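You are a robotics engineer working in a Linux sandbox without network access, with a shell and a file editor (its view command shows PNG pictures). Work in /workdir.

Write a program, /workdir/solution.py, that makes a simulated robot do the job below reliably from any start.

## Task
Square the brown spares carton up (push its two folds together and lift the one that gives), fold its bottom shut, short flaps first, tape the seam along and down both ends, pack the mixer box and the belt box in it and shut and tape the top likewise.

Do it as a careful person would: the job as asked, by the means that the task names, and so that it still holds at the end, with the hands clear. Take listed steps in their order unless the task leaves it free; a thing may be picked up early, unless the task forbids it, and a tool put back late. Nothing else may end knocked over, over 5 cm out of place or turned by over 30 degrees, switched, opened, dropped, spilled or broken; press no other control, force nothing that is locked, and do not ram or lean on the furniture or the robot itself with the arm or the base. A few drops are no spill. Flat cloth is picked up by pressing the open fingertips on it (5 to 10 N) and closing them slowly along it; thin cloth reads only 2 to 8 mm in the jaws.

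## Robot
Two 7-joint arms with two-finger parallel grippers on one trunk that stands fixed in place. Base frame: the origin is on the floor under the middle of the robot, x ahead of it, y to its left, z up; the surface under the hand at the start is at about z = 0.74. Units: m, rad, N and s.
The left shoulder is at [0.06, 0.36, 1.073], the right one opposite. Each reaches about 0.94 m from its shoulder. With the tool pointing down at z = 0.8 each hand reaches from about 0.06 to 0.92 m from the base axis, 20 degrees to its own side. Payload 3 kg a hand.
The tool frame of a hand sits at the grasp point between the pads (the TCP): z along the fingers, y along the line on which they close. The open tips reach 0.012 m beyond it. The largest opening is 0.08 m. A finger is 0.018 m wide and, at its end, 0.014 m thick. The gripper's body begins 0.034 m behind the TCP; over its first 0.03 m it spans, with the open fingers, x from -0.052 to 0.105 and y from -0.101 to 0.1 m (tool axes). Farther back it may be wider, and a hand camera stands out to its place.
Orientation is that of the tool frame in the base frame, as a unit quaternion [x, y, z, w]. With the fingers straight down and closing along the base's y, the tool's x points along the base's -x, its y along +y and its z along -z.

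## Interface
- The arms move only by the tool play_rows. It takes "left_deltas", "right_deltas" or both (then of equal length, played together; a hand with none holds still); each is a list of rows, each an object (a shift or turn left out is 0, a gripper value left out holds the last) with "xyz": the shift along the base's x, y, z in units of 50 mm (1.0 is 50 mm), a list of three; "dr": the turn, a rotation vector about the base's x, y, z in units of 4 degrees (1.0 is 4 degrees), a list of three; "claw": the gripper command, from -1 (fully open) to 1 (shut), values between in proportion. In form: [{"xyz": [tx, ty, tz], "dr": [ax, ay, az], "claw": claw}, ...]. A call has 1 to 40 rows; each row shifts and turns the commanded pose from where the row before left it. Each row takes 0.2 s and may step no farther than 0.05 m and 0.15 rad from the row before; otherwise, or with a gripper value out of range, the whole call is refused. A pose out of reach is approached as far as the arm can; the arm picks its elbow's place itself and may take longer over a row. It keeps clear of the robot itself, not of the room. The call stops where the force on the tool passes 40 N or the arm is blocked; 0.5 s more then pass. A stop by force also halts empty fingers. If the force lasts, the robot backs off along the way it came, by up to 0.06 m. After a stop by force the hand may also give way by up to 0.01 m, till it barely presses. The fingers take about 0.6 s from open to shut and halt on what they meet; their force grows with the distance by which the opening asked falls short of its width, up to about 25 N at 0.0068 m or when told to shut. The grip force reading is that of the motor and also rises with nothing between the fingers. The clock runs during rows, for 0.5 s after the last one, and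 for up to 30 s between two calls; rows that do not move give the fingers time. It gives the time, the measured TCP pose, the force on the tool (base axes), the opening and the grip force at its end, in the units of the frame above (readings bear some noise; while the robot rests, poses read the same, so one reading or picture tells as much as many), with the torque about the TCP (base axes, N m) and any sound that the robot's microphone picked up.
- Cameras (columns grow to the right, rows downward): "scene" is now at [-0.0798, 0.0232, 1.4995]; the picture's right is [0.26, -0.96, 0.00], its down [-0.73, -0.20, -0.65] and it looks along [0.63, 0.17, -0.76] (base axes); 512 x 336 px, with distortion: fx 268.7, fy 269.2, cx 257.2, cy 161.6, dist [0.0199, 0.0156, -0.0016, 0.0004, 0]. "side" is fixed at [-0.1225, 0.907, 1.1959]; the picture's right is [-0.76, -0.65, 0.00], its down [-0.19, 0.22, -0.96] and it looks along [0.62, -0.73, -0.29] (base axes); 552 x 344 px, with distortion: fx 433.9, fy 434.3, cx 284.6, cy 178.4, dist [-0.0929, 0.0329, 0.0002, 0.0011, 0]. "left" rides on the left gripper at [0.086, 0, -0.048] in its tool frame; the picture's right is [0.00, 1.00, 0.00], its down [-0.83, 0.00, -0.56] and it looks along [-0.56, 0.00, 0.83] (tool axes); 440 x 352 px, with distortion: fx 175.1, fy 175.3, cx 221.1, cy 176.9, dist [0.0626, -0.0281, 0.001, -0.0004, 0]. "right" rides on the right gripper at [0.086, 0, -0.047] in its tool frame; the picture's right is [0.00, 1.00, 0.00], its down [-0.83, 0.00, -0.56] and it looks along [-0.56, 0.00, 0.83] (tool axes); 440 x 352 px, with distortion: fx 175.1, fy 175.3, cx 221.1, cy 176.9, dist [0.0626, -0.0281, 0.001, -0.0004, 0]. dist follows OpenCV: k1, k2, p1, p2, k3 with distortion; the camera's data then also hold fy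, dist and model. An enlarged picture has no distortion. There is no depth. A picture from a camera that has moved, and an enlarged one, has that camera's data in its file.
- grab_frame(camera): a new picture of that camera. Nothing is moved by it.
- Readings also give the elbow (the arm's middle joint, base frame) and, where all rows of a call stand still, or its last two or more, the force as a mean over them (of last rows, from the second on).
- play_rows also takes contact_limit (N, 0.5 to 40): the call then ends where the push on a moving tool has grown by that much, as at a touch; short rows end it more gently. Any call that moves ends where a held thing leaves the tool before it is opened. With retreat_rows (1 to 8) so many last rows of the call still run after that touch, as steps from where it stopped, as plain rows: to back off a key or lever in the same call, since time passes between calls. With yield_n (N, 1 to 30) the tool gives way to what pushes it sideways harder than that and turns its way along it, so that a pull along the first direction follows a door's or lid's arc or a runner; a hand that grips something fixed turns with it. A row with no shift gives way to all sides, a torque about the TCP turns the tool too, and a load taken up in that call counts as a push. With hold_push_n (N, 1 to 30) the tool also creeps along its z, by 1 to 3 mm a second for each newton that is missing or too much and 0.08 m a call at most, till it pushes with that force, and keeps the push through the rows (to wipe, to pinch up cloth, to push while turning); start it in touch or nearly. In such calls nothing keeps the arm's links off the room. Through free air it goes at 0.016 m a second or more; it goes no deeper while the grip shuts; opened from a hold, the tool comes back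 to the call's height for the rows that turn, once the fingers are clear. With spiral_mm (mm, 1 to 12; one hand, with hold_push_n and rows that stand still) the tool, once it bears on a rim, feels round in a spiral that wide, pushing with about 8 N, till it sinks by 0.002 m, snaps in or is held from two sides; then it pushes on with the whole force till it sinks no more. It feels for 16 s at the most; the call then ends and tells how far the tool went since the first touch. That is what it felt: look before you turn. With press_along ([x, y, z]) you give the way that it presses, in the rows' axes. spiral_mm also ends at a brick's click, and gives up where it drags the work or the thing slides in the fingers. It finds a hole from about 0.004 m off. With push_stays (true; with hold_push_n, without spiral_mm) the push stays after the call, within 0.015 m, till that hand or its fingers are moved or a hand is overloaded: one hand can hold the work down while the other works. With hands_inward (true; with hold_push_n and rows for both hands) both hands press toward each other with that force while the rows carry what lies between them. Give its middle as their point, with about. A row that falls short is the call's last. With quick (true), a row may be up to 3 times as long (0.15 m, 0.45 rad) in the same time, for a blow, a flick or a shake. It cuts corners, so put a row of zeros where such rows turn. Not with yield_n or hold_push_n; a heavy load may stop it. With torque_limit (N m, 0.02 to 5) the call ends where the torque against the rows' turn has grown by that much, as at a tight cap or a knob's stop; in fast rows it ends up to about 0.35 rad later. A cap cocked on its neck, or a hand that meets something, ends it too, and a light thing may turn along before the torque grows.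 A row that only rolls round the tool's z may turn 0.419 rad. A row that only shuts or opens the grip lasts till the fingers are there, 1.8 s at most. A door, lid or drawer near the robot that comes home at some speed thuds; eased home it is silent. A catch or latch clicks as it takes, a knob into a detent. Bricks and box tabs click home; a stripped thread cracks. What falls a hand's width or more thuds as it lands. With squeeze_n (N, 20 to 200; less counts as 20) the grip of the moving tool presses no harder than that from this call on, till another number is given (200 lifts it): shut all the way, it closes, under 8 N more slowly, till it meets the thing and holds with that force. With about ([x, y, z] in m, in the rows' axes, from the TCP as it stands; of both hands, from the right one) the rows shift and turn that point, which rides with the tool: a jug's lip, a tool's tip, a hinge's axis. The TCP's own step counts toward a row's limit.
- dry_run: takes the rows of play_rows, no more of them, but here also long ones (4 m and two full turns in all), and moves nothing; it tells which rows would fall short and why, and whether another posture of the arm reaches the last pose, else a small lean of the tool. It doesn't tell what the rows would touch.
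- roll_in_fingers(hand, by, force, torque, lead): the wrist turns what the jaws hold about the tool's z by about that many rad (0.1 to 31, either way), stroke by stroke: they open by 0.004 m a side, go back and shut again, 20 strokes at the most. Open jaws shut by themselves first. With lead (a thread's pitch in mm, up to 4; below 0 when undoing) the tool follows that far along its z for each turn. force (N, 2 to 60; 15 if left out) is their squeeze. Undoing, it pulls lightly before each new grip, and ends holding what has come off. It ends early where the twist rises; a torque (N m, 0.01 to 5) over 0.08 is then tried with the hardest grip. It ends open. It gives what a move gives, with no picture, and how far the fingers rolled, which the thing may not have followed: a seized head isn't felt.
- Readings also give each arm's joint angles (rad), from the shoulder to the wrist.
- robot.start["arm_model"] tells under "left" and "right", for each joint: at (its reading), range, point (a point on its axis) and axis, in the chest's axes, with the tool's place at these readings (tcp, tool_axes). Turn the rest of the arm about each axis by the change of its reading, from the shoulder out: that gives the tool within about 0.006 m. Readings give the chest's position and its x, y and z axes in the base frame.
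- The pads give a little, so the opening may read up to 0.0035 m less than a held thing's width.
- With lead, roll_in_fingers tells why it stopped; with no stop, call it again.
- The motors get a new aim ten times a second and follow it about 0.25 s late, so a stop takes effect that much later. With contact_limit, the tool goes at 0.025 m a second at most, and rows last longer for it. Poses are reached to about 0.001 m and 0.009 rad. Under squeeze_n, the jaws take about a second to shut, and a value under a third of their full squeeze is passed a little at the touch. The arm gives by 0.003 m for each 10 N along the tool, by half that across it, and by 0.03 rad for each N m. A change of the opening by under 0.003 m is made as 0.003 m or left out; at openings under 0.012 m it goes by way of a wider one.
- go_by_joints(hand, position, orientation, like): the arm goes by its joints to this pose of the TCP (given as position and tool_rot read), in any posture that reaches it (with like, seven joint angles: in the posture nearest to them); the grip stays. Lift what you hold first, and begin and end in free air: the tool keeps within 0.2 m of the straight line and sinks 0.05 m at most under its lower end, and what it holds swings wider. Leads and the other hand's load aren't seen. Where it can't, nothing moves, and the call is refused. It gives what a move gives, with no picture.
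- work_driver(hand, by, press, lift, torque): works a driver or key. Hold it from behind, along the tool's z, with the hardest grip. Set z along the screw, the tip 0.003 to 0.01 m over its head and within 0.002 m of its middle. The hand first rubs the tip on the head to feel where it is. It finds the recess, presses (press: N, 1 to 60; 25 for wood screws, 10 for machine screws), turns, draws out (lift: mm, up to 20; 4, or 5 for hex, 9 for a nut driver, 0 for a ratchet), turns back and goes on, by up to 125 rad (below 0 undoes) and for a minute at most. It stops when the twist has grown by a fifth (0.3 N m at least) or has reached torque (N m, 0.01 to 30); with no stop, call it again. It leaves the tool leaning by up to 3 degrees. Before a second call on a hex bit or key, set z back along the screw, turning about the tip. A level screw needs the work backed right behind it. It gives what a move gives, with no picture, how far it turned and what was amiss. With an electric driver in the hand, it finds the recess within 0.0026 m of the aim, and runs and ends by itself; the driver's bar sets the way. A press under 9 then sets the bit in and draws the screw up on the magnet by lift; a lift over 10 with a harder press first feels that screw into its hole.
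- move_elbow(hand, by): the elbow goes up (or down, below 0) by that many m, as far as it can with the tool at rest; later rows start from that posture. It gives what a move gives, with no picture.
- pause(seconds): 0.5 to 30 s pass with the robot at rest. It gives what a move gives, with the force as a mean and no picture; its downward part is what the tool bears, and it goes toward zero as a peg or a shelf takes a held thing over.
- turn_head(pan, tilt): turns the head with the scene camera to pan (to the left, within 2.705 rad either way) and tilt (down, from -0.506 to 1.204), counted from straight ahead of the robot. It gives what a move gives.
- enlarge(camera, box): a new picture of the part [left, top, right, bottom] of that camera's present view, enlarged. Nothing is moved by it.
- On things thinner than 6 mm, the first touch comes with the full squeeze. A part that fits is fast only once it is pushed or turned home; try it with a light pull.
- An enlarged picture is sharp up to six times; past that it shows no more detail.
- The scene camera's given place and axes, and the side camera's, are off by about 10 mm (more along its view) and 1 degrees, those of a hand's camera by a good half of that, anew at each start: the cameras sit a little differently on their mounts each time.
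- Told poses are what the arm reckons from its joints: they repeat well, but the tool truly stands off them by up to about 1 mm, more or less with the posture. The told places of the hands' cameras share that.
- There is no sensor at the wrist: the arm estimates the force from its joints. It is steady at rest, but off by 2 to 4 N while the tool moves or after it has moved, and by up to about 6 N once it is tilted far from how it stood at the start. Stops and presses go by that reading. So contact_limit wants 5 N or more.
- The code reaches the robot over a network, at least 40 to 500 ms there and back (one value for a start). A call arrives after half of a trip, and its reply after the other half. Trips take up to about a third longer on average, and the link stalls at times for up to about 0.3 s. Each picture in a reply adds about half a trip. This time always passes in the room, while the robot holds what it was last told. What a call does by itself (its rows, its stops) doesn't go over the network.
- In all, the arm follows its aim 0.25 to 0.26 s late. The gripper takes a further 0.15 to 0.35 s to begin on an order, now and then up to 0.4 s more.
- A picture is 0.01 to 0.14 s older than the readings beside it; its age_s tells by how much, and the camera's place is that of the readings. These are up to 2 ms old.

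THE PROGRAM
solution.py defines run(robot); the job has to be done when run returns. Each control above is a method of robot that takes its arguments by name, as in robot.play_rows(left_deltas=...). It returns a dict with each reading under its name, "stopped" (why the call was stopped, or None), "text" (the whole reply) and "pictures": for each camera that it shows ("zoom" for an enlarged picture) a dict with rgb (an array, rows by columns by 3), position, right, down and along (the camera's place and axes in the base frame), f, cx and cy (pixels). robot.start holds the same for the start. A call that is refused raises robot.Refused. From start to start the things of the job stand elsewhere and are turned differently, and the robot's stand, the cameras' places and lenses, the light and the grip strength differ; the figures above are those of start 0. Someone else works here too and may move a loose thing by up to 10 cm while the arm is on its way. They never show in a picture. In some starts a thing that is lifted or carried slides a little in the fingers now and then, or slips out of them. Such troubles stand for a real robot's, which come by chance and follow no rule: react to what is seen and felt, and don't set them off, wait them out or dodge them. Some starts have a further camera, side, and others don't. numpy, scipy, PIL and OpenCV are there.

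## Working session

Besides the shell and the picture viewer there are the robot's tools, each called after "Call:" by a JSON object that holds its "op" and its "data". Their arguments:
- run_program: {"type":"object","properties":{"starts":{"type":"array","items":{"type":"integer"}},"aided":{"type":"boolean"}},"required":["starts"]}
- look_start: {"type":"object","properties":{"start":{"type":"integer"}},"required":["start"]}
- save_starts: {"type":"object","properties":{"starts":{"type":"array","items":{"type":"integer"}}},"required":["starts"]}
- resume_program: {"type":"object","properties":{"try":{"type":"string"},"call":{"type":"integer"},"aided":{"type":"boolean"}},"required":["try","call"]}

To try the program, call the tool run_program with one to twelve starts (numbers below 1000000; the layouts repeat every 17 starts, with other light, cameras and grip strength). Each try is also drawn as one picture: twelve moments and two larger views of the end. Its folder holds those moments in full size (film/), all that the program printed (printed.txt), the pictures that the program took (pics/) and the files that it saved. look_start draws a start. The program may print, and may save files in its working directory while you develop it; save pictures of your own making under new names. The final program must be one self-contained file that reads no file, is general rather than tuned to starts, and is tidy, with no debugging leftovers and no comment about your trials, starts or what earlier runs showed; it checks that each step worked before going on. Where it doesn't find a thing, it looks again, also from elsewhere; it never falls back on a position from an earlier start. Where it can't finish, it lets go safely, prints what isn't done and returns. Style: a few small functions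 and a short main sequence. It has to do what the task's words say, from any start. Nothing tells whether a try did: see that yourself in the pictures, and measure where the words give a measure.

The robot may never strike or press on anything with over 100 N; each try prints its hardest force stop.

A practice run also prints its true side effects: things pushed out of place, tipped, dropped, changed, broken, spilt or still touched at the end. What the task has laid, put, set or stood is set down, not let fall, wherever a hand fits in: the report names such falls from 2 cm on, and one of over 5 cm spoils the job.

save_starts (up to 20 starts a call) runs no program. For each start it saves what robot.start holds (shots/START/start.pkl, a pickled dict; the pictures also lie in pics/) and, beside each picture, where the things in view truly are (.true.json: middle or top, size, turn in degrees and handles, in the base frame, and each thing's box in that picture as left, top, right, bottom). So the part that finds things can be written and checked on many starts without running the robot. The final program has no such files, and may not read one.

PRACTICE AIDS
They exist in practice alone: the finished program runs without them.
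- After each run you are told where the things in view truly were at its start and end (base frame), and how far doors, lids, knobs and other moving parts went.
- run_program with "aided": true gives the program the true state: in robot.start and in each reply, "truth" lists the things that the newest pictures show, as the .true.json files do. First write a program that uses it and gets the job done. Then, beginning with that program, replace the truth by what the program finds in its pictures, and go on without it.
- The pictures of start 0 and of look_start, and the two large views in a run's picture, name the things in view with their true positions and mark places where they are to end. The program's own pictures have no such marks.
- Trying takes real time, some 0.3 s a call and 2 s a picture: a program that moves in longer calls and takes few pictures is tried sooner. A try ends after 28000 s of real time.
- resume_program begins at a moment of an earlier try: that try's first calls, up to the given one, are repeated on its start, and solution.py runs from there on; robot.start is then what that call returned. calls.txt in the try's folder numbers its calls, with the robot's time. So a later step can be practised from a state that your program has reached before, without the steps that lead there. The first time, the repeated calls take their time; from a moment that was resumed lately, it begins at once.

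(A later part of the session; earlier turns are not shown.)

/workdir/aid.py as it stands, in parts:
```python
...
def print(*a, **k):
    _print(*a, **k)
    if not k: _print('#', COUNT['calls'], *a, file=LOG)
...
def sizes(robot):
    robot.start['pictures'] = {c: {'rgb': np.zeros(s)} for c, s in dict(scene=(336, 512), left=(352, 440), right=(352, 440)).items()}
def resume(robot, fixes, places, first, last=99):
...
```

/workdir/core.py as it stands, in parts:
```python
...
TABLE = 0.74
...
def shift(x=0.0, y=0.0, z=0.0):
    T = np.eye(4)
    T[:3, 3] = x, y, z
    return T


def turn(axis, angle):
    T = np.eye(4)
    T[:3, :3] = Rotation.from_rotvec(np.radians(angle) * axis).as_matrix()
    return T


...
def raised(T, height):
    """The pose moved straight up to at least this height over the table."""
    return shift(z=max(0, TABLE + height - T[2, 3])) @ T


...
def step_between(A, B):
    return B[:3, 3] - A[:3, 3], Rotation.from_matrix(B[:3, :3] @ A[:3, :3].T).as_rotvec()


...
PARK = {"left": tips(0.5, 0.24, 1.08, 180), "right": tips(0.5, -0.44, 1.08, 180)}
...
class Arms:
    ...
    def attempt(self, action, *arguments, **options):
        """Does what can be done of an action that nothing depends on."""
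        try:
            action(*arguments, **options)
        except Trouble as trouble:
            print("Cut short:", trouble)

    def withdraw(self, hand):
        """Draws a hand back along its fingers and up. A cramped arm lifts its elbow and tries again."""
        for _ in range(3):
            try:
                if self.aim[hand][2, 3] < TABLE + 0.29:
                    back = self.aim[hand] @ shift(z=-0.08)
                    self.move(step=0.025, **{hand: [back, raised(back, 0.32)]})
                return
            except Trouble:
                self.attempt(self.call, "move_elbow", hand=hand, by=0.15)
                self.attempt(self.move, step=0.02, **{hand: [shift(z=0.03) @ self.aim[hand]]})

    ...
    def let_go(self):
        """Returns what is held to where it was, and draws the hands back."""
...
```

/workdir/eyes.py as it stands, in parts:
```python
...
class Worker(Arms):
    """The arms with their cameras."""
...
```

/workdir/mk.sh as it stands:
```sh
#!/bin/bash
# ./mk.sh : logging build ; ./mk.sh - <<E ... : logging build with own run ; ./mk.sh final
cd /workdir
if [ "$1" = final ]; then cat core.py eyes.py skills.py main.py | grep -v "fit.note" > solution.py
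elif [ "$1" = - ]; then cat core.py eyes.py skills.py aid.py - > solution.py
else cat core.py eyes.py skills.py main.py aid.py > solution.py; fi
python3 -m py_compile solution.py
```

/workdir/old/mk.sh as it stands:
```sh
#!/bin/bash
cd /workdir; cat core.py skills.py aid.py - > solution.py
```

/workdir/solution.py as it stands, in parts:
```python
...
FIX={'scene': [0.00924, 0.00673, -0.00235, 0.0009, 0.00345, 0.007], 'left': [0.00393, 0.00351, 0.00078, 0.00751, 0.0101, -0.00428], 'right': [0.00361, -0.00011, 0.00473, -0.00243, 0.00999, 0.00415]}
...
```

Call:
{"op": "resume_program", "data": {"try": "073_start68", "call": 86, "aided": true}}

```text
start 68: the program ran to its end; ended at 187 s after 13 calls; force stops 0; side effects: none; picture: runs/081_start68/film.png
truly, at the start (base frame, m): brown spares carton middle [0.586, -0.001, 0.742], turned -15.0 degrees; mixer box middle [0.657, 0.243, 0.759], turned -178.0 degrees; brown spares carton inside top [0.575, -0.044, 0.818], turned -15.0 degrees; belt box middle [0.441, 0.292, 0.757], turned 155.0 degrees; red tape gun middle [0.54, -0.276, 0.769], turned 8.0 degrees; brown spares carton back bottom flap middle [0.708, -0.126, 0.751], turned to 0.0 degrees (shut 90.0, open 0.0); brown spares carton front bottom flap middle [0.564, -0.087, 0.742], turned to 0.0 degrees (shut 90.0, open 0.0); brown spares carton left bottom flap middle [0.531, -0.074, 0.748], turned to 0.0 degrees (shut 90.0, open 0.0); brown spares carton back wall middle [0.731, -0.04, 0.751], turned to 178.0 degrees (shut 90.0, open 0.0); brown spares carton left wall middle [0.553, 0.008, 0.748], turned to 2.0 degrees (shut 90.0, open 0.0); brown spares carton left top flap middle [0.574, 0.09, 0.748], turned to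 0.0 degrees (shut 90.0, open 0.0); brown spares carton front top flap middle [0.609, 0.085, 0.742], turned to 0.0 degrees (shut 90.0, open 0.0); brown spares carton back top flap middle [0.754, 0.046, 0.751], turned to 0.0 degrees (shut 90.0, open 0.0); brown spares carton right top flap middle [0.787, 0.033, 0.744], turned to -0.0 degrees (shut 90.0, open 0.0)
truly, at the end (base frame, m): brown spares carton middle [0.556, 0.094, 0.742], turned -88.0 degrees; mixer box middle [0.66, 0.396, 0.759], turned 90.0 degrees; belt box middle [0.44, 0.397, 0.757], turned 90.0 degrees; brown spares carton back bottom flap middle [0.467, 0.098, 0.895], turned to -0.0 degrees (shut 90.0, open 0.0); brown spares carton back wall middle [0.556, 0.101, 0.895], turned to 87.4 degrees (shut 90.0, open 0.0); brown spares carton right bottom flap middle [0.476, -0.017, 0.818], turned to 0.0 degrees (shut 90.0, open 0.0); brown spares carton left bottom flap middle [0.467, 0.206, 0.819], turned to 0.0 degrees (shut 90.0, open 0.0); brown spares carton front bottom flap middle [0.468, 0.091, 0.742], turned to 0.1 degrees (shut 90.0, open 0.0); brown spares carton right wall middle [0.561, -0.014, 0.819], turned to 92.6 degrees (shut 90.0, open 0.0); brown spares carton left wall middle [0.552, 0.209, 0.819], turned to 92.6 degrees (shut 90.0, open 0.0); brown spares carton back top flap middle [0.645, 0.105, 0.895], turned to 0.0 degrees (shut 90.0, open 0.0); brown spares carton right top flap middle [0.646, -0.011, 0.818], turned to 0.0 degrees (shut 90.0, open 0.0); brown spares carton left top flap middle [0.637, 0.213, 0.819], turned to 0.0 degrees (shut 90.0, open 0.0); brown spares carton front top flap middle [0.645, 0.098, 0.742], turned to 0.1 degrees (shut 90.0, open 0.0);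 red tape gun middle [0.534, -0.284, 0.769], turned 10.0 degrees
truly, parts that move: brown spares carton back bottom flap turns from 90 (shut) to 0 (open) degrees: 0 at the start, 0 to 0 on the way, -0 at the end; brown spares carton front bottom flap turns from 90 (shut) to 0 (open) degrees: 0 at the start, 0 to 0.1 on the way, 0.1 at the end; brown spares carton left bottom flap turns from 90 (shut) to 0 (open) degrees: 0 at the start, 0 to 0 on the way, 0 at the end; brown spares carton back wall turns from 90 (shut) to 0 (open) degrees: 178 at the start, 87.4 to 178 on the way, 87.4 at the end; brown spares carton left wall turns from 90 (shut) to 0 (open) degrees: 2 at the start, 2 to 92.6 on the way, 92.6 at the end; brown spares carton left top flap turns from 90 (shut) to 0 (open) degrees: 0 at the start, 0 to 0 on the way, 0 at the end; brown spares carton front top flap turns from 90 (shut) to 0 (open) degrees: 0 at the start, 0 to 0.1 on the way, 0.1 at the end; brown spares carton back top flap turns from 90 (shut) to 0 (open) degrees: 0 at the start, 0 to 0 on the way, 0 at the end
Cut short: a pose was out of reach
Cut short: a pose was out of reach
Cut short: a pose was out of reach
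Cut short: a pose was out of reach
Cut short: the left arm is stuck
Cut short: a pose was out of reach
GAVE UP the left arm is stuck
```

```bash
cd /workdir && R=$(ls runs | tail -1); grep -vE "   pic|look_round" runs/$R/log.txt | sed -E 's/ +/ /g' | cut -c1-230
```

```text
1 release:162 t177 L[0.44 0.09 0.896] F[ 1 -1 -1] g74.9 el0.14 | lw=92 [0.556, 0.094, 0.742] y-88 t0 
2 withdraw:189 t178 L[0.438 0.091 0.896] F[ 2 -2 -1] g74.9 el0.14 | lw=92 [0.556, 0.094, 0.742] y-88 t0 left hand out of reach, approached as far as the arm can: row 1 (row 1: the arm would meet the robot's body; short by 0.018 m 
3 withdraw:192 move_elbow t179 el0.15 [-0.58 -1.71 1.82 2.6 -1.49 0.01 1.77] | lw=92 [0.556, 0.094, 0.742] y-88 t0 
4 withdraw:193 t180 L[0.437 0.091 0.91 ] F[ 2 -2 -2] g74.9 el0.15 | lw=92 [0.556, 0.094, 0.742] y-88 t0 left hand out of reach, approached as far as the arm can: row 2 (row 2: the arm would meet the robot's body; short by 0.015 m 
# 4 Cut short: a pose was out of reach
5 withdraw:189 t180 L[0.437 0.091 0.91 ] F[ 2 -2 -2] g74.9 el0.15 | lw=92 [0.556, 0.094, 0.742] y-88 t0 left hand out of reach, approached as far as the arm can: row 1 (row 1: the arm would meet the robot's body; short by 0.02 m a
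6 withdraw:192 move_elbow t181 el0.15 [-0.57 -1.72 1.78 2.6 -1.55 -0.02 1.81] | lw=92 [0.556, 0.094, 0.742] y-88 t0 
7 withdraw:193 t182 L[0.437 0.091 0.91 ] F[ 2 -2 -2] g74.9 el0.15 | lw=92 [0.556, 0.094, 0.742] y-88 t0 left hand out of reach, approached as far as the arm can: row 1 (row 1: the arm would meet the robot's body; short by 0.015 m 
# 7 Cut short: a pose was out of reach
8 withdraw:189 t183 L[0.437 0.091 0.91 ] F[ 2 -2 -2] g74.9 el0.15 | lw=92 [0.556, 0.094, 0.742] y-88 t0 left hand out of reach, approached as far as the arm can: row 1 (row 1: the arm would meet the robot's body; short by 0.02 m a
9 withdraw:192 move_elbow t184 el0.15 [-0.57 -1.72 1.78 2.6 -1.55 -0.02 1.81] | lw=92 [0.556, 0.094, 0.742] y-88 t0 
10 withdraw:193 t185 L[0.437 0.091 0.91 ] F[ 2 -2 -2] g74.9 el0.15 | lw=92 [0.556, 0.094, 0.742] y-88 t0 left hand out of reach, approached as far as the arm can: row 1 (row 1: the arm would meet the robot's body; short by 0.015 m
# 10 Cut short: a pose was out of reach
11 release:162 t186 R[ 0.5 -0.44 1.092] F[0 2 0] g75.0 el0.15 | lw=92 [0.556, 0.094, 0.742] y-88 t0 
12 park:197 t186 L[0.437 0.091 0.91 ] F[ 2 -2 -2] g74.9 R[ 0.5 -0.44 1.092] F[0 2 1] g75.0 el0.15 | lw=92 [0.556, 0.094, 0.742] y-88 t0 left hand out of reach, approached as far as the arm can: row 1 (row 1: the arm would meet the
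# 12 Cut short: a pose was out of reach
# 12 Cut short: the left arm is stuck
13 park:197 t187 L[0.437 0.091 0.91 ] F[ 2 -2 -2] g74.9 R[ 0.5 -0.44 1.092] F[0 2 0] g75.0 el0.15 | lw=92 [0.556, 0.094, 0.742] y-88 t0 left hand out of reach, approached as far as the arm can: row 1 (row 1: the arm would meet the
# 13 Cut short: a pose was out of reach
# 13 GAVE UP the left arm is stuck
```

```bash
cd /workdir && python3 - <<'E'
s=open('core.py').read()
s=s.replace('''A cramped arm lifts its elbow and tries again."""
        for _ in range(3):''','''A cramped arm edges out to its own side and tries again."""
        for _ in range(5):''')
s=s.replace('''                self.attempt(self.call, "move_elbow", hand=hand, by=0.15)
                self.attempt(self.move, step=0.02, **{hand: [shift(z=0.03) @ self.aim[hand]]})''','''                self.attempt(self.move, step=0.02, **{hand: [shift(0, 0.04 if hand == "left" else -0.04, 0.02) @ self.aim[hand]]})
                self.attempt(self.call, "move_elbow", hand=hand, by=0.15)''')
open('core.py','w').write(s)
E
(echo "FIX=$(grep FIXES runs/073_start68/log.txt | tail -1 | sed 's/.*FIXES //')"; cat <<'E'
def run(robot):
    sizes(robot); w = Worker(robot)
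    try:
        w.let_go()
        robot.start.update(w.now)
        resume(robot, FIX, {'carton': [.555, -.0585, -10.0]}, 1, 1)
    except Trouble as t: print('GAVE UP', t)
E
) | ./mk.sh -
```

```text
(no output)
```

Call:
{"op": "resume_program", "data": {"try": "073_start68", "call": 86, "aided": true}}

```text
start 68: the program ran to its end; ended at 193 s after 19 calls; force stops 0; side effects: none; picture: runs/082_start68/film.png
truly, at the start (base frame, m): brown spares carton middle [0.586, -0.001, 0.742], turned -15.0 degrees; mixer box middle [0.657, 0.243, 0.759], turned -178.0 degrees; brown spares carton inside top [0.575, -0.044, 0.818], turned -15.0 degrees; belt box middle [0.441, 0.292, 0.757], turned 155.0 degrees; red tape gun middle [0.54, -0.276, 0.769], turned 8.0 degrees; brown spares carton back bottom flap middle [0.708, -0.126, 0.751], turned to 0.0 degrees (shut 90.0, open 0.0); brown spares carton front bottom flap middle [0.564, -0.087, 0.742], turned to 0.0 degrees (shut 90.0, open 0.0); brown spares carton left bottom flap middle [0.531, -0.074, 0.748], turned to 0.0 degrees (shut 90.0, open 0.0); brown spares carton back wall middle [0.731, -0.04, 0.751], turned to 178.0 degrees (shut 90.0, open 0.0); brown spares carton left wall middle [0.553, 0.008, 0.748], turned to 2.0 degrees (shut 90.0, open 0.0); brown spares carton left top flap middle [0.574, 0.09, 0.748], turned to 0.0 degrees (shut 90.0, open 0.0); brown spares carton front top flap middle [0.609, 0.085, 0.742], turned to 0.0 degrees (shut 90.0, open 0.0); brown spares carton back top flap middle [0.754, 0.046, 0.751], turned to 0.0 degrees (shut 90.0, open 0.0); brown spares carton right top flap middle [0.787, 0.033, 0.744], turned to -0.0 degrees (shut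 90.0, open 0.0)
truly, at the end (base frame, m): brown spares carton middle [0.556, 0.094, 0.742], turned -88.0 degrees; mixer box middle [0.66, 0.396, 0.759], turned 90.0 degrees; belt box middle [0.44, 0.397, 0.757], turned 90.0 degrees; brown spares carton back bottom flap middle [0.467, 0.098, 0.895], turned to -0.0 degrees (shut 90.0, open 0.0); brown spares carton back wall middle [0.556, 0.101, 0.895], turned to 87.4 degrees (shut 90.0, open 0.0); brown spares carton left bottom flap middle [0.467, 0.206, 0.819], turned to 0.0 degrees (shut 90.0, open 0.0); brown spares carton right bottom flap middle [0.476, -0.017, 0.818], turned to 0.0 degrees (shut 90.0, open 0.0); brown spares carton front bottom flap middle [0.468, 0.091, 0.742], turned to 0.1 degrees (shut 90.0, open 0.0); brown spares carton left wall middle [0.552, 0.209, 0.819], turned to 92.6 degrees (shut 90.0, open 0.0); brown spares carton right wall middle [0.561, -0.014, 0.819], turned to 92.6 degrees (shut 90.0, open 0.0); brown spares carton back top flap middle [0.645, 0.105, 0.895], turned to 0.0 degrees (shut 90.0, open 0.0); brown spares carton left top flap middle [0.637, 0.213, 0.819], turned to 0.0 degrees (shut 90.0, open 0.0); brown spares carton right top flap middle [0.646, -0.011, 0.818], turned to 0.0 degrees (shut 90.0, open 0.0); brown spares carton front top flap middle [0.645, 0.098, 0.742], turned to 0.1 degrees (shut 90.0, open 0.0); red tape gun middle [0.534, -0.284, 0.769], turned 10.0 degrees
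truly, parts that move: brown spares carton back bottom flap turns from 90 (shut) to 0 (open) degrees: 0 at the start, 0 to 0 on the way, -0 at the end; brown spares carton front bottom flap turns from 90 (shut) to 0 (open) degrees: 0 at the start, 0 to 0.1 on the way, 0.1 at the end; brown spares carton left bottom flap turns from 90 (shut) to 0 (open) degrees: 0 at the start, 0 to 0 on the way, 0 at the end; brown spares carton back wall turns from 90 (shut) to 0 (open) degrees: 178 at the start, 87.4 to 178 on the way, 87.4 at the end; brown spares carton left wall turns from 90 (shut) to 0 (open) degrees: 2 at the start, 2 to 92.6 on the way, 92.6 at the end; brown spares carton left top flap turns from 90 (shut) to 0 (open) degrees: 0 at the start, 0 to 0 on the way, 0 at the end; brown spares carton front top flap turns from 90 (shut) to 0 (open) degrees: 0 at the start, 0 to 0.1 on the way, 0.1 at the end; brown spares carton back top flap turns from 90 (shut) to 0 (open) degrees: 0 at the start, 0 to 0 on the way, 0 at the end
Cut short: a pose was out of reach
Cut short: a pose was out of reach
Cut short: a pose was out of reach
Cut short: a pose was out of reach
Cut short: a pose was out of reach
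Cut short: a pose was out of reach
Cut short: the left arm is stuck
Cut short: a pose was out of reach
GAVE UP the left arm is stuck
```

```bash
cd /workdir && R=$(ls runs | tail -1); grep -vE "   pic|look_round" runs/$R/log.txt | sed -E 's/ +/ /g; s/left hand out of reach, approached as far as the arm can//' | cut -c1-200
```

```text
1 release:162 t177 L[0.44 0.09 0.896] F[ 1 -1 -1] g74.9 el0.14 | lw=92 [0.556, 0.094, 0.742] y-88 t0 
2 withdraw:189 t178 L[0.438 0.091 0.896] F[ 2 -2 -1] g74.9 el0.14 | lw=92 [0.556, 0.094, 0.742] y-88 t0 : row 1 (row 1: the arm would meet the robot's body; short by 0.018 m and 0.0 rad)
3 withdraw:192 t179 L[0.437 0.113 0.907] F[ 2 -2 -1] g74.9 el0.14 | lw=92 [0.556, 0.094, 0.742] y-88 t0 : row 2 (row 2: the arm would meet the robot's body; short by 0.005 m and 0.0 rad)
# 3 Cut short: a pose was out of reach
4 withdraw:193 move_elbow t180 el0.14 [-0.59 -1.68 1.81 2.6 -1.77 0.03 2.03] | lw=92 [0.556, 0.094, 0.742] y-88 t0 
5 withdraw:189 t181 L[0.437 0.113 0.907] F[ 2 -1 -1] g74.9 el0.14 | lw=92 [0.556, 0.094, 0.742] y-88 t0 : row 1 (row 1: the arm would meet the robot's body; short by 0.02 m and 0.0 rad)
6 withdraw:192 t181 L[0.437 0.113 0.907] F[ 2 -2 -1] g74.9 el0.14 | lw=92 [0.556, 0.094, 0.742] y-88 t0 : row 1 (row 1: the arm would meet the robot's body; short by 0.015 m and 0.0 rad)
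# 6 Cut short: a pose was out of reach
7 withdraw:193 move_elbow t182 el0.14 [-0.59 -1.68 1.81 2.6 -1.77 0.03 2.03] | lw=92 [0.556, 0.094, 0.742] y-88 t0 
8 withdraw:189 t183 L[0.437 0.113 0.907] F[ 2 -1 -1] g74.9 el0.14 | lw=92 [0.556, 0.094, 0.742] y-88 t0 : row 1 (row 1: the arm would meet the robot's body; short by 0.02 m and 0.0 rad)
9 withdraw:192 t184 L[0.437 0.113 0.907] F[ 2 -1 -1] g74.9 el0.14 | lw=92 [0.556, 0.094, 0.742] y-88 t0 : row 1 (row 1: the arm would meet the robot's body; short by 0.015 m and 0.0 rad)
# 9 Cut short: a pose was out of reach
10 withdraw:193 move_elbow t185 el0.14 [-0.59 -1.68 1.81 2.6 -1.77 0.03 2.03] | lw=92 [0.556, 0.094, 0.742] y-88 t0 
11 withdraw:189 t186 L[0.437 0.113 0.907] F[ 2 -1 -1] g74.9 el0.14 | lw=92 [0.556, 0.094, 0.742] y-88 t0 : row 1 (row 1: the arm would meet the robot's body; short by 0.02 m and 0.0 rad)
12 withdraw:192 t186 L[0.437 0.113 0.907] F[ 2 -1 -1] g74.9 el0.14 | lw=92 [0.556, 0.094, 0.742] y-88 t0 : row 1 (row 1: the arm would meet the robot's body; short by 0.015 m and 0.0 rad)
# 12 Cut short: a pose was out of reach
13 withdraw:193 move_elbow t187 el0.14 [-0.59 -1.68 1.81 2.6 -1.77 0.03 2.03] | lw=92 [0.556, 0.094, 0.742] y-88 t0 
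14 withdraw:189 t188 L[0.437 0.113 0.907] F[ 2 -1 -1] g74.9 el0.14 | lw=92 [0.556, 0.094, 0.742] y-88 t0 : row 1 (row 1: the arm would meet the robot's body; short by 0.02 m and 0.0 rad)
15 withdraw:192 t189 L[0.437 0.113 0.907] F[ 2 -1 -1] g74.9 el0.14 | lw=92 [0.556, 0.094, 0.742] y-88 t0 : row 1 (row 1: the arm would meet the robot's body; short by 0.015 m and 0.0 rad)
# 15 Cut short: a pose was out of reach
16 withdraw:193 move_elbow t190 el0.14 [-0.59 -1.68 1.81 2.6 -1.77 0.03 2.03] | lw=92 [0.556, 0.094, 0.742] y-88 t0 
17 release:162 t191 R[ 0.5 -0.44 1.092] F[1 2 0] g75.0 el0.14 | lw=92 [0.556, 0.094, 0.742] y-88 t0 
18 park:197 t192 L[0.437 0.113 0.907] F[ 2 -1 -1] g74.9 R[ 0.5 -0.44 1.092] F[1 2 0] g75.0 el0.14 | lw=92 [0.556, 0.094, 0.742] y-88 t0 : row 1 (row 1: the arm would meet the robot's body; short by 0.
# 18 Cut short: a pose was out of reach
# 18 Cut short: the left arm is stuck
19 park:197 t193 L[0.437 0.113 0.907] F[ 2 -1 -1] g74.9 R[ 0.5 -0.44 1.092] F[1 2 0] g75.0 el0.14 | lw=92 [0.556, 0.094, 0.742] y-88 t0 : row 1 (row 1: the arm would meet the robot's body; short by 0.
# 19 Cut short: a pose was out of reach
# 19 GAVE UP the left arm is stuck
```

```bash
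cd /workdir && python3 - <<'E'
s=open('core.py').read()
s=s.replace('A cramped arm edges out to its own side and tries again.','A cramped arm unbends its wrist a little and tries again.')
s=s.replace('''                self.attempt(self.move, step=0.02, **{hand: [shift(0, 0.04 if hand == "left" else -0.04, 0.02) @ self.aim[hand]]})
                self.attempt(self.call, "move_elbow", hand=hand, by=0.15)''','''                unbend = step_between(self.aim[hand], PARK[hand])[1] @ self.aim[hand][:3, :3]
                self.attempt(self.move, **{hand: [self.aim[hand] @ turn(unbend, 12)]})
                self.attempt(self.call, "move_elbow", hand=hand, by=0.15)''')
open('core.py','w').write(s)
E
(echo "FIX=$(grep FIXES runs/073_start68/log.txt | tail -1 | sed 's/.*FIXES //')"; cat <<'E'
def run(robot):
    sizes(robot); w = Worker(robot)
    try:
        w.let_go()
        robot.start.update(w.now)
        resume(robot, FIX, {'carton': [.555, -.0585, -10.0]}, 1, 1)
    except Trouble as t: print('GAVE UP', t)
E
) | ./mk.sh -
```

```text
(no output)
```

Call:
{"op": "resume_program", "data": {"try": "073_start68", "call": 86, "aided": true}}

```text
start 68: the program ran to its end; ended at 192 s after 19 calls; force stops 0; side effects: none; picture: runs/083_start68/film.png
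truly, at the start (base frame, m): brown spares carton middle [0.586, -0.001, 0.742], turned -15.0 degrees; mixer box middle [0.657, 0.243, 0.759], turned -178.0 degrees; brown spares carton inside top [0.575, -0.044, 0.818], turned -15.0 degrees; belt box middle [0.441, 0.292, 0.757], turned 155.0 degrees; red tape gun middle [0.54, -0.276, 0.769], turned 8.0 degrees; brown spares carton back bottom flap middle [0.708, -0.126, 0.751], turned to 0.0 degrees (shut 90.0, open 0.0); brown spares carton front bottom flap middle [0.564, -0.087, 0.742], turned to 0.0 degrees (shut 90.0, open 0.0); brown spares carton left bottom flap middle [0.531, -0.074, 0.748], turned to 0.0 degrees (shut 90.0, open 0.0); brown spares carton back wall middle [0.731, -0.04, 0.751], turned to 178.0 degrees (shut 90.0, open 0.0); brown spares carton left wall middle [0.553, 0.008, 0.748], turned to 2.0 degrees (shut 90.0, open 0.0); brown spares carton left top flap middle [0.574, 0.09, 0.748], turned to 0.0 degrees (shut 90.0, open 0.0); brown spares carton front top flap middle [0.609, 0.085, 0.742], turned to 0.0 degrees (shut 90.0, open 0.0); brown spares carton back top flap middle [0.754, 0.046, 0.751], turned to 0.0 degrees (shut 90.0, open 0.0); brown spares carton right top flap middle [0.787, 0.033, 0.744], turned to -0.0 degrees (shut 90.0, open 0.0)
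truly, at the end (base frame, m): brown spares carton middle [0.556, 0.094, 0.742], turned -88.0 degrees; mixer box middle [0.66, 0.396, 0.759], turned 90.0 degrees; belt box middle [0.44, 0.397, 0.757], turned 90.0 degrees; brown spares carton back bottom flap middle [0.467, 0.098, 0.895], turned to -0.0 degrees (shut 90.0, open 0.0); brown spares carton back wall middle [0.556, 0.101, 0.895], turned to 87.4 degrees (shut 90.0, open 0.0); brown spares carton right bottom flap middle [0.476, -0.017, 0.818], turned to 0.0 degrees (shut 90.0, open 0.0); brown spares carton left bottom flap middle [0.467, 0.206, 0.819], turned to 0.0 degrees (shut 90.0, open 0.0); brown spares carton front bottom flap middle [0.468, 0.091, 0.742], turned to 0.1 degrees (shut 90.0, open 0.0); brown spares carton right wall middle [0.561, -0.014, 0.819], turned to 92.6 degrees (shut 90.0, open 0.0); brown spares carton left wall middle [0.552, 0.209, 0.819], turned to 92.6 degrees (shut 90.0, open 0.0); brown spares carton back top flap middle [0.645, 0.105, 0.895], turned to 0.0 degrees (shut 90.0, open 0.0); brown spares carton right top flap middle [0.646, -0.011, 0.818], turned to 0.0 degrees (shut 90.0, open 0.0); brown spares carton left top flap middle [0.637, 0.213, 0.819], turned to 0.0 degrees (shut 90.0, open 0.0); brown spares carton front top flap middle [0.645, 0.098, 0.742], turned to 0.1 degrees (shut 90.0, open 0.0); red tape gun middle [0.534, -0.284, 0.769], turned 10.0 degrees
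truly, parts that move: brown spares carton back bottom flap turns from 90 (shut) to 0 (open) degrees: 0 at the start, 0 to 0 on the way, -0 at the end; brown spares carton front bottom flap turns from 90 (shut) to 0 (open) degrees: 0 at the start, 0 to 0.1 on the way, 0.1 at the end; brown spares carton left bottom flap turns from 90 (shut) to 0 (open) degrees: 0 at the start, 0 to 0 on the way, 0 at the end; brown spares carton back wall turns from 90 (shut) to 0 (open) degrees: 178 at the start, 87.4 to 178 on the way, 87.4 at the end; brown spares carton left wall turns from 90 (shut) to 0 (open) degrees: 2 at the start, 2 to 92.6 on the way, 92.6 at the end; brown spares carton left top flap turns from 90 (shut) to 0 (open) degrees: 0 at the start, 0 to 0 on the way, 0 at the end; brown spares carton front top flap turns from 90 (shut) to 0 (open) degrees: 0 at the start, 0 to 0.1 on the way, 0.1 at the end; brown spares carton back top flap turns from 90 (shut) to 0 (open) degrees: 0 at the start, 0 to 0 on the way, 0 at the end
Cut short: a pose was out of reach
Cut short: the left arm is stuck
Cut short: a pose was out of reach
GAVE UP the left arm is stuck
```

```bash
cd /workdir && R=$(ls runs | tail -1); grep -vE "   pic|look_round" runs/$R/log.txt | sed -E 's/ +/ /g; s/left hand out of reach, approached as far as the arm can//' | cut -c1-170 | head -36
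```

```text
1 release:162 t177 L[0.44 0.09 0.896] F[ 1 -1 -1] g74.9 el0.14 | lw=92 [0.556, 0.094, 0.742] y-88 t0 
2 withdraw:189 t178 L[0.438 0.091 0.896] F[ 2 -2 -1] g74.9 el0.14 | lw=92 [0.556, 0.094, 0.742] y-88 t0 : row 1 (row 1: the arm would meet the robot's body; short by 0.01
3 withdraw:193 t179 L[0.437 0.091 0.896] F[ 3 -1 0] g74.9 el0.14 | lw=92 [0.556, 0.094, 0.742] y-88 t0 : row 1 (row 1: the arm would meet the robot's body; short by 0.0 m
4 withdraw:194 move_elbow t180 el0.14 [-0.58 -1.69 1.82 2.6 -1.48 0.01 1.75] | lw=92 [0.556, 0.094, 0.742] y-88 t0 
5 withdraw:189 t180 L[0.437 0.091 0.896] F[ 3 -1 0] g74.9 el0.14 | lw=92 [0.556, 0.094, 0.742] y-88 t0 : row 1 (row 1: the arm would meet the robot's body; short by 0.02 
6 withdraw:193 t181 L[0.437 0.091 0.896] F[ 3 -1 0] g74.9 el0.14 | lw=92 [0.556, 0.094, 0.742] y-88 t0 : row 1 (row 1: the arm would meet the robot's body; short by 0.0 m
7 withdraw:194 move_elbow t182 el0.14 [-0.58 -1.69 1.82 2.6 -1.48 0.01 1.75] | lw=92 [0.556, 0.094, 0.742] y-88 t0 
8 withdraw:189 t183 L[0.437 0.091 0.896] F[ 3 -1 0] g74.9 el0.14 | lw=92 [0.556, 0.094, 0.742] y-88 t0 : row 1 (row 1: the arm would meet the robot's body; short by 0.02 
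9 withdraw:193 t184 L[0.437 0.091 0.896] F[ 3 -1 0] g74.9 el0.14 | lw=92 [0.556, 0.094, 0.742] y-88 t0 : row 1 (row 1: the arm would meet the robot's body; short by 0.0 m
10 withdraw:194 move_elbow t184 el0.14 [-0.58 -1.69 1.82 2.6 -1.48 0.01 1.75] | lw=92 [0.556, 0.094, 0.742] y-88 t0 
11 withdraw:189 t185 L[0.437 0.091 0.896] F[ 3 -1 0] g74.9 el0.14 | lw=92 [0.556, 0.094, 0.742] y-88 t0 : row 1 (row 1: the arm would meet the robot's body; short by 0.02
12 withdraw:193 t186 L[0.437 0.091 0.896] F[ 3 -1 0] g74.9 el0.14 | lw=92 [0.556, 0.094, 0.742] y-88 t0 : row 1 (row 1: the arm would meet the robot's body; short by 0.0 
13 withdraw:194 move_elbow t187 el0.14 [-0.58 -1.69 1.82 2.6 -1.48 0.01 1.75] | lw=92 [0.556, 0.094, 0.742] y-88 t0 
14 withdraw:189 t188 L[0.437 0.091 0.896] F[ 3 -1 0] g74.9 el0.14 | lw=92 [0.556, 0.094, 0.742] y-88 t0 : row 1 (row 1: the arm would meet the robot's body; short by 0.02
15 withdraw:193 t188 L[0.437 0.091 0.896] F[ 3 -1 0] g74.9 el0.14 | lw=92 [0.556, 0.094, 0.742] y-88 t0 : row 1 (row 1: the arm would meet the robot's body; short by 0.0 
16 withdraw:194 move_elbow t189 el0.14 [-0.58 -1.69 1.82 2.6 -1.48 0.01 1.75] | lw=92 [0.556, 0.094, 0.742] y-88 t0 
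17 release:162 t190 R[ 0.5 -0.44 1.092] F[0 2 0] g75.0 el0.14 | lw=92 [0.556, 0.094, 0.742] y-88 t0 
18 park:198 t191 L[0.437 0.091 0.918] F[ 2 -1 -2] g74.9 R[ 0.5 -0.44 1.092] F[0 2 0] g75.0 el0.14 | lw=92 [0.556, 0.094, 0.742] y-88 t0 : row 1 (row 1: the arm would meet
# 18 Cut short: a pose was out of reach
# 18 Cut short: the left arm is stuck
19 park:198 t192 L[0.437 0.091 0.918] F[ 2 -2 -2] g74.9 R[ 0.5 -0.44 1.092] F[0 2 0] g75.0 el0.14 | lw=92 [0.556, 0.094, 0.742] y-88 t0 : row 1 (row 1: the arm would meet
# 19 Cut short: a pose was out of reach
# 19 GAVE UP the left arm is stuck
```

```bash
cd /workdir && python3 - <<'E'
import re
s=open('core.py').read()
s=re.sub(r'    def withdraw\(self, hand\):.*?\n\n    def park','''    def withdraw(self, hand):
        """Draws a low hand back along its fingers and up."""
        if self.aim[hand][2, 3] < TABLE + 0.29:
            back = self.aim[hand] @ shift(z=-0.08)
            self.attempt(self.move, step=0.025, **{hand: [back, raised(back, 0.32)]})

    def park''',s,flags=re.S)
open('core.py','w').write(s)
E
./mk.sh
```

```text
(no output)
```

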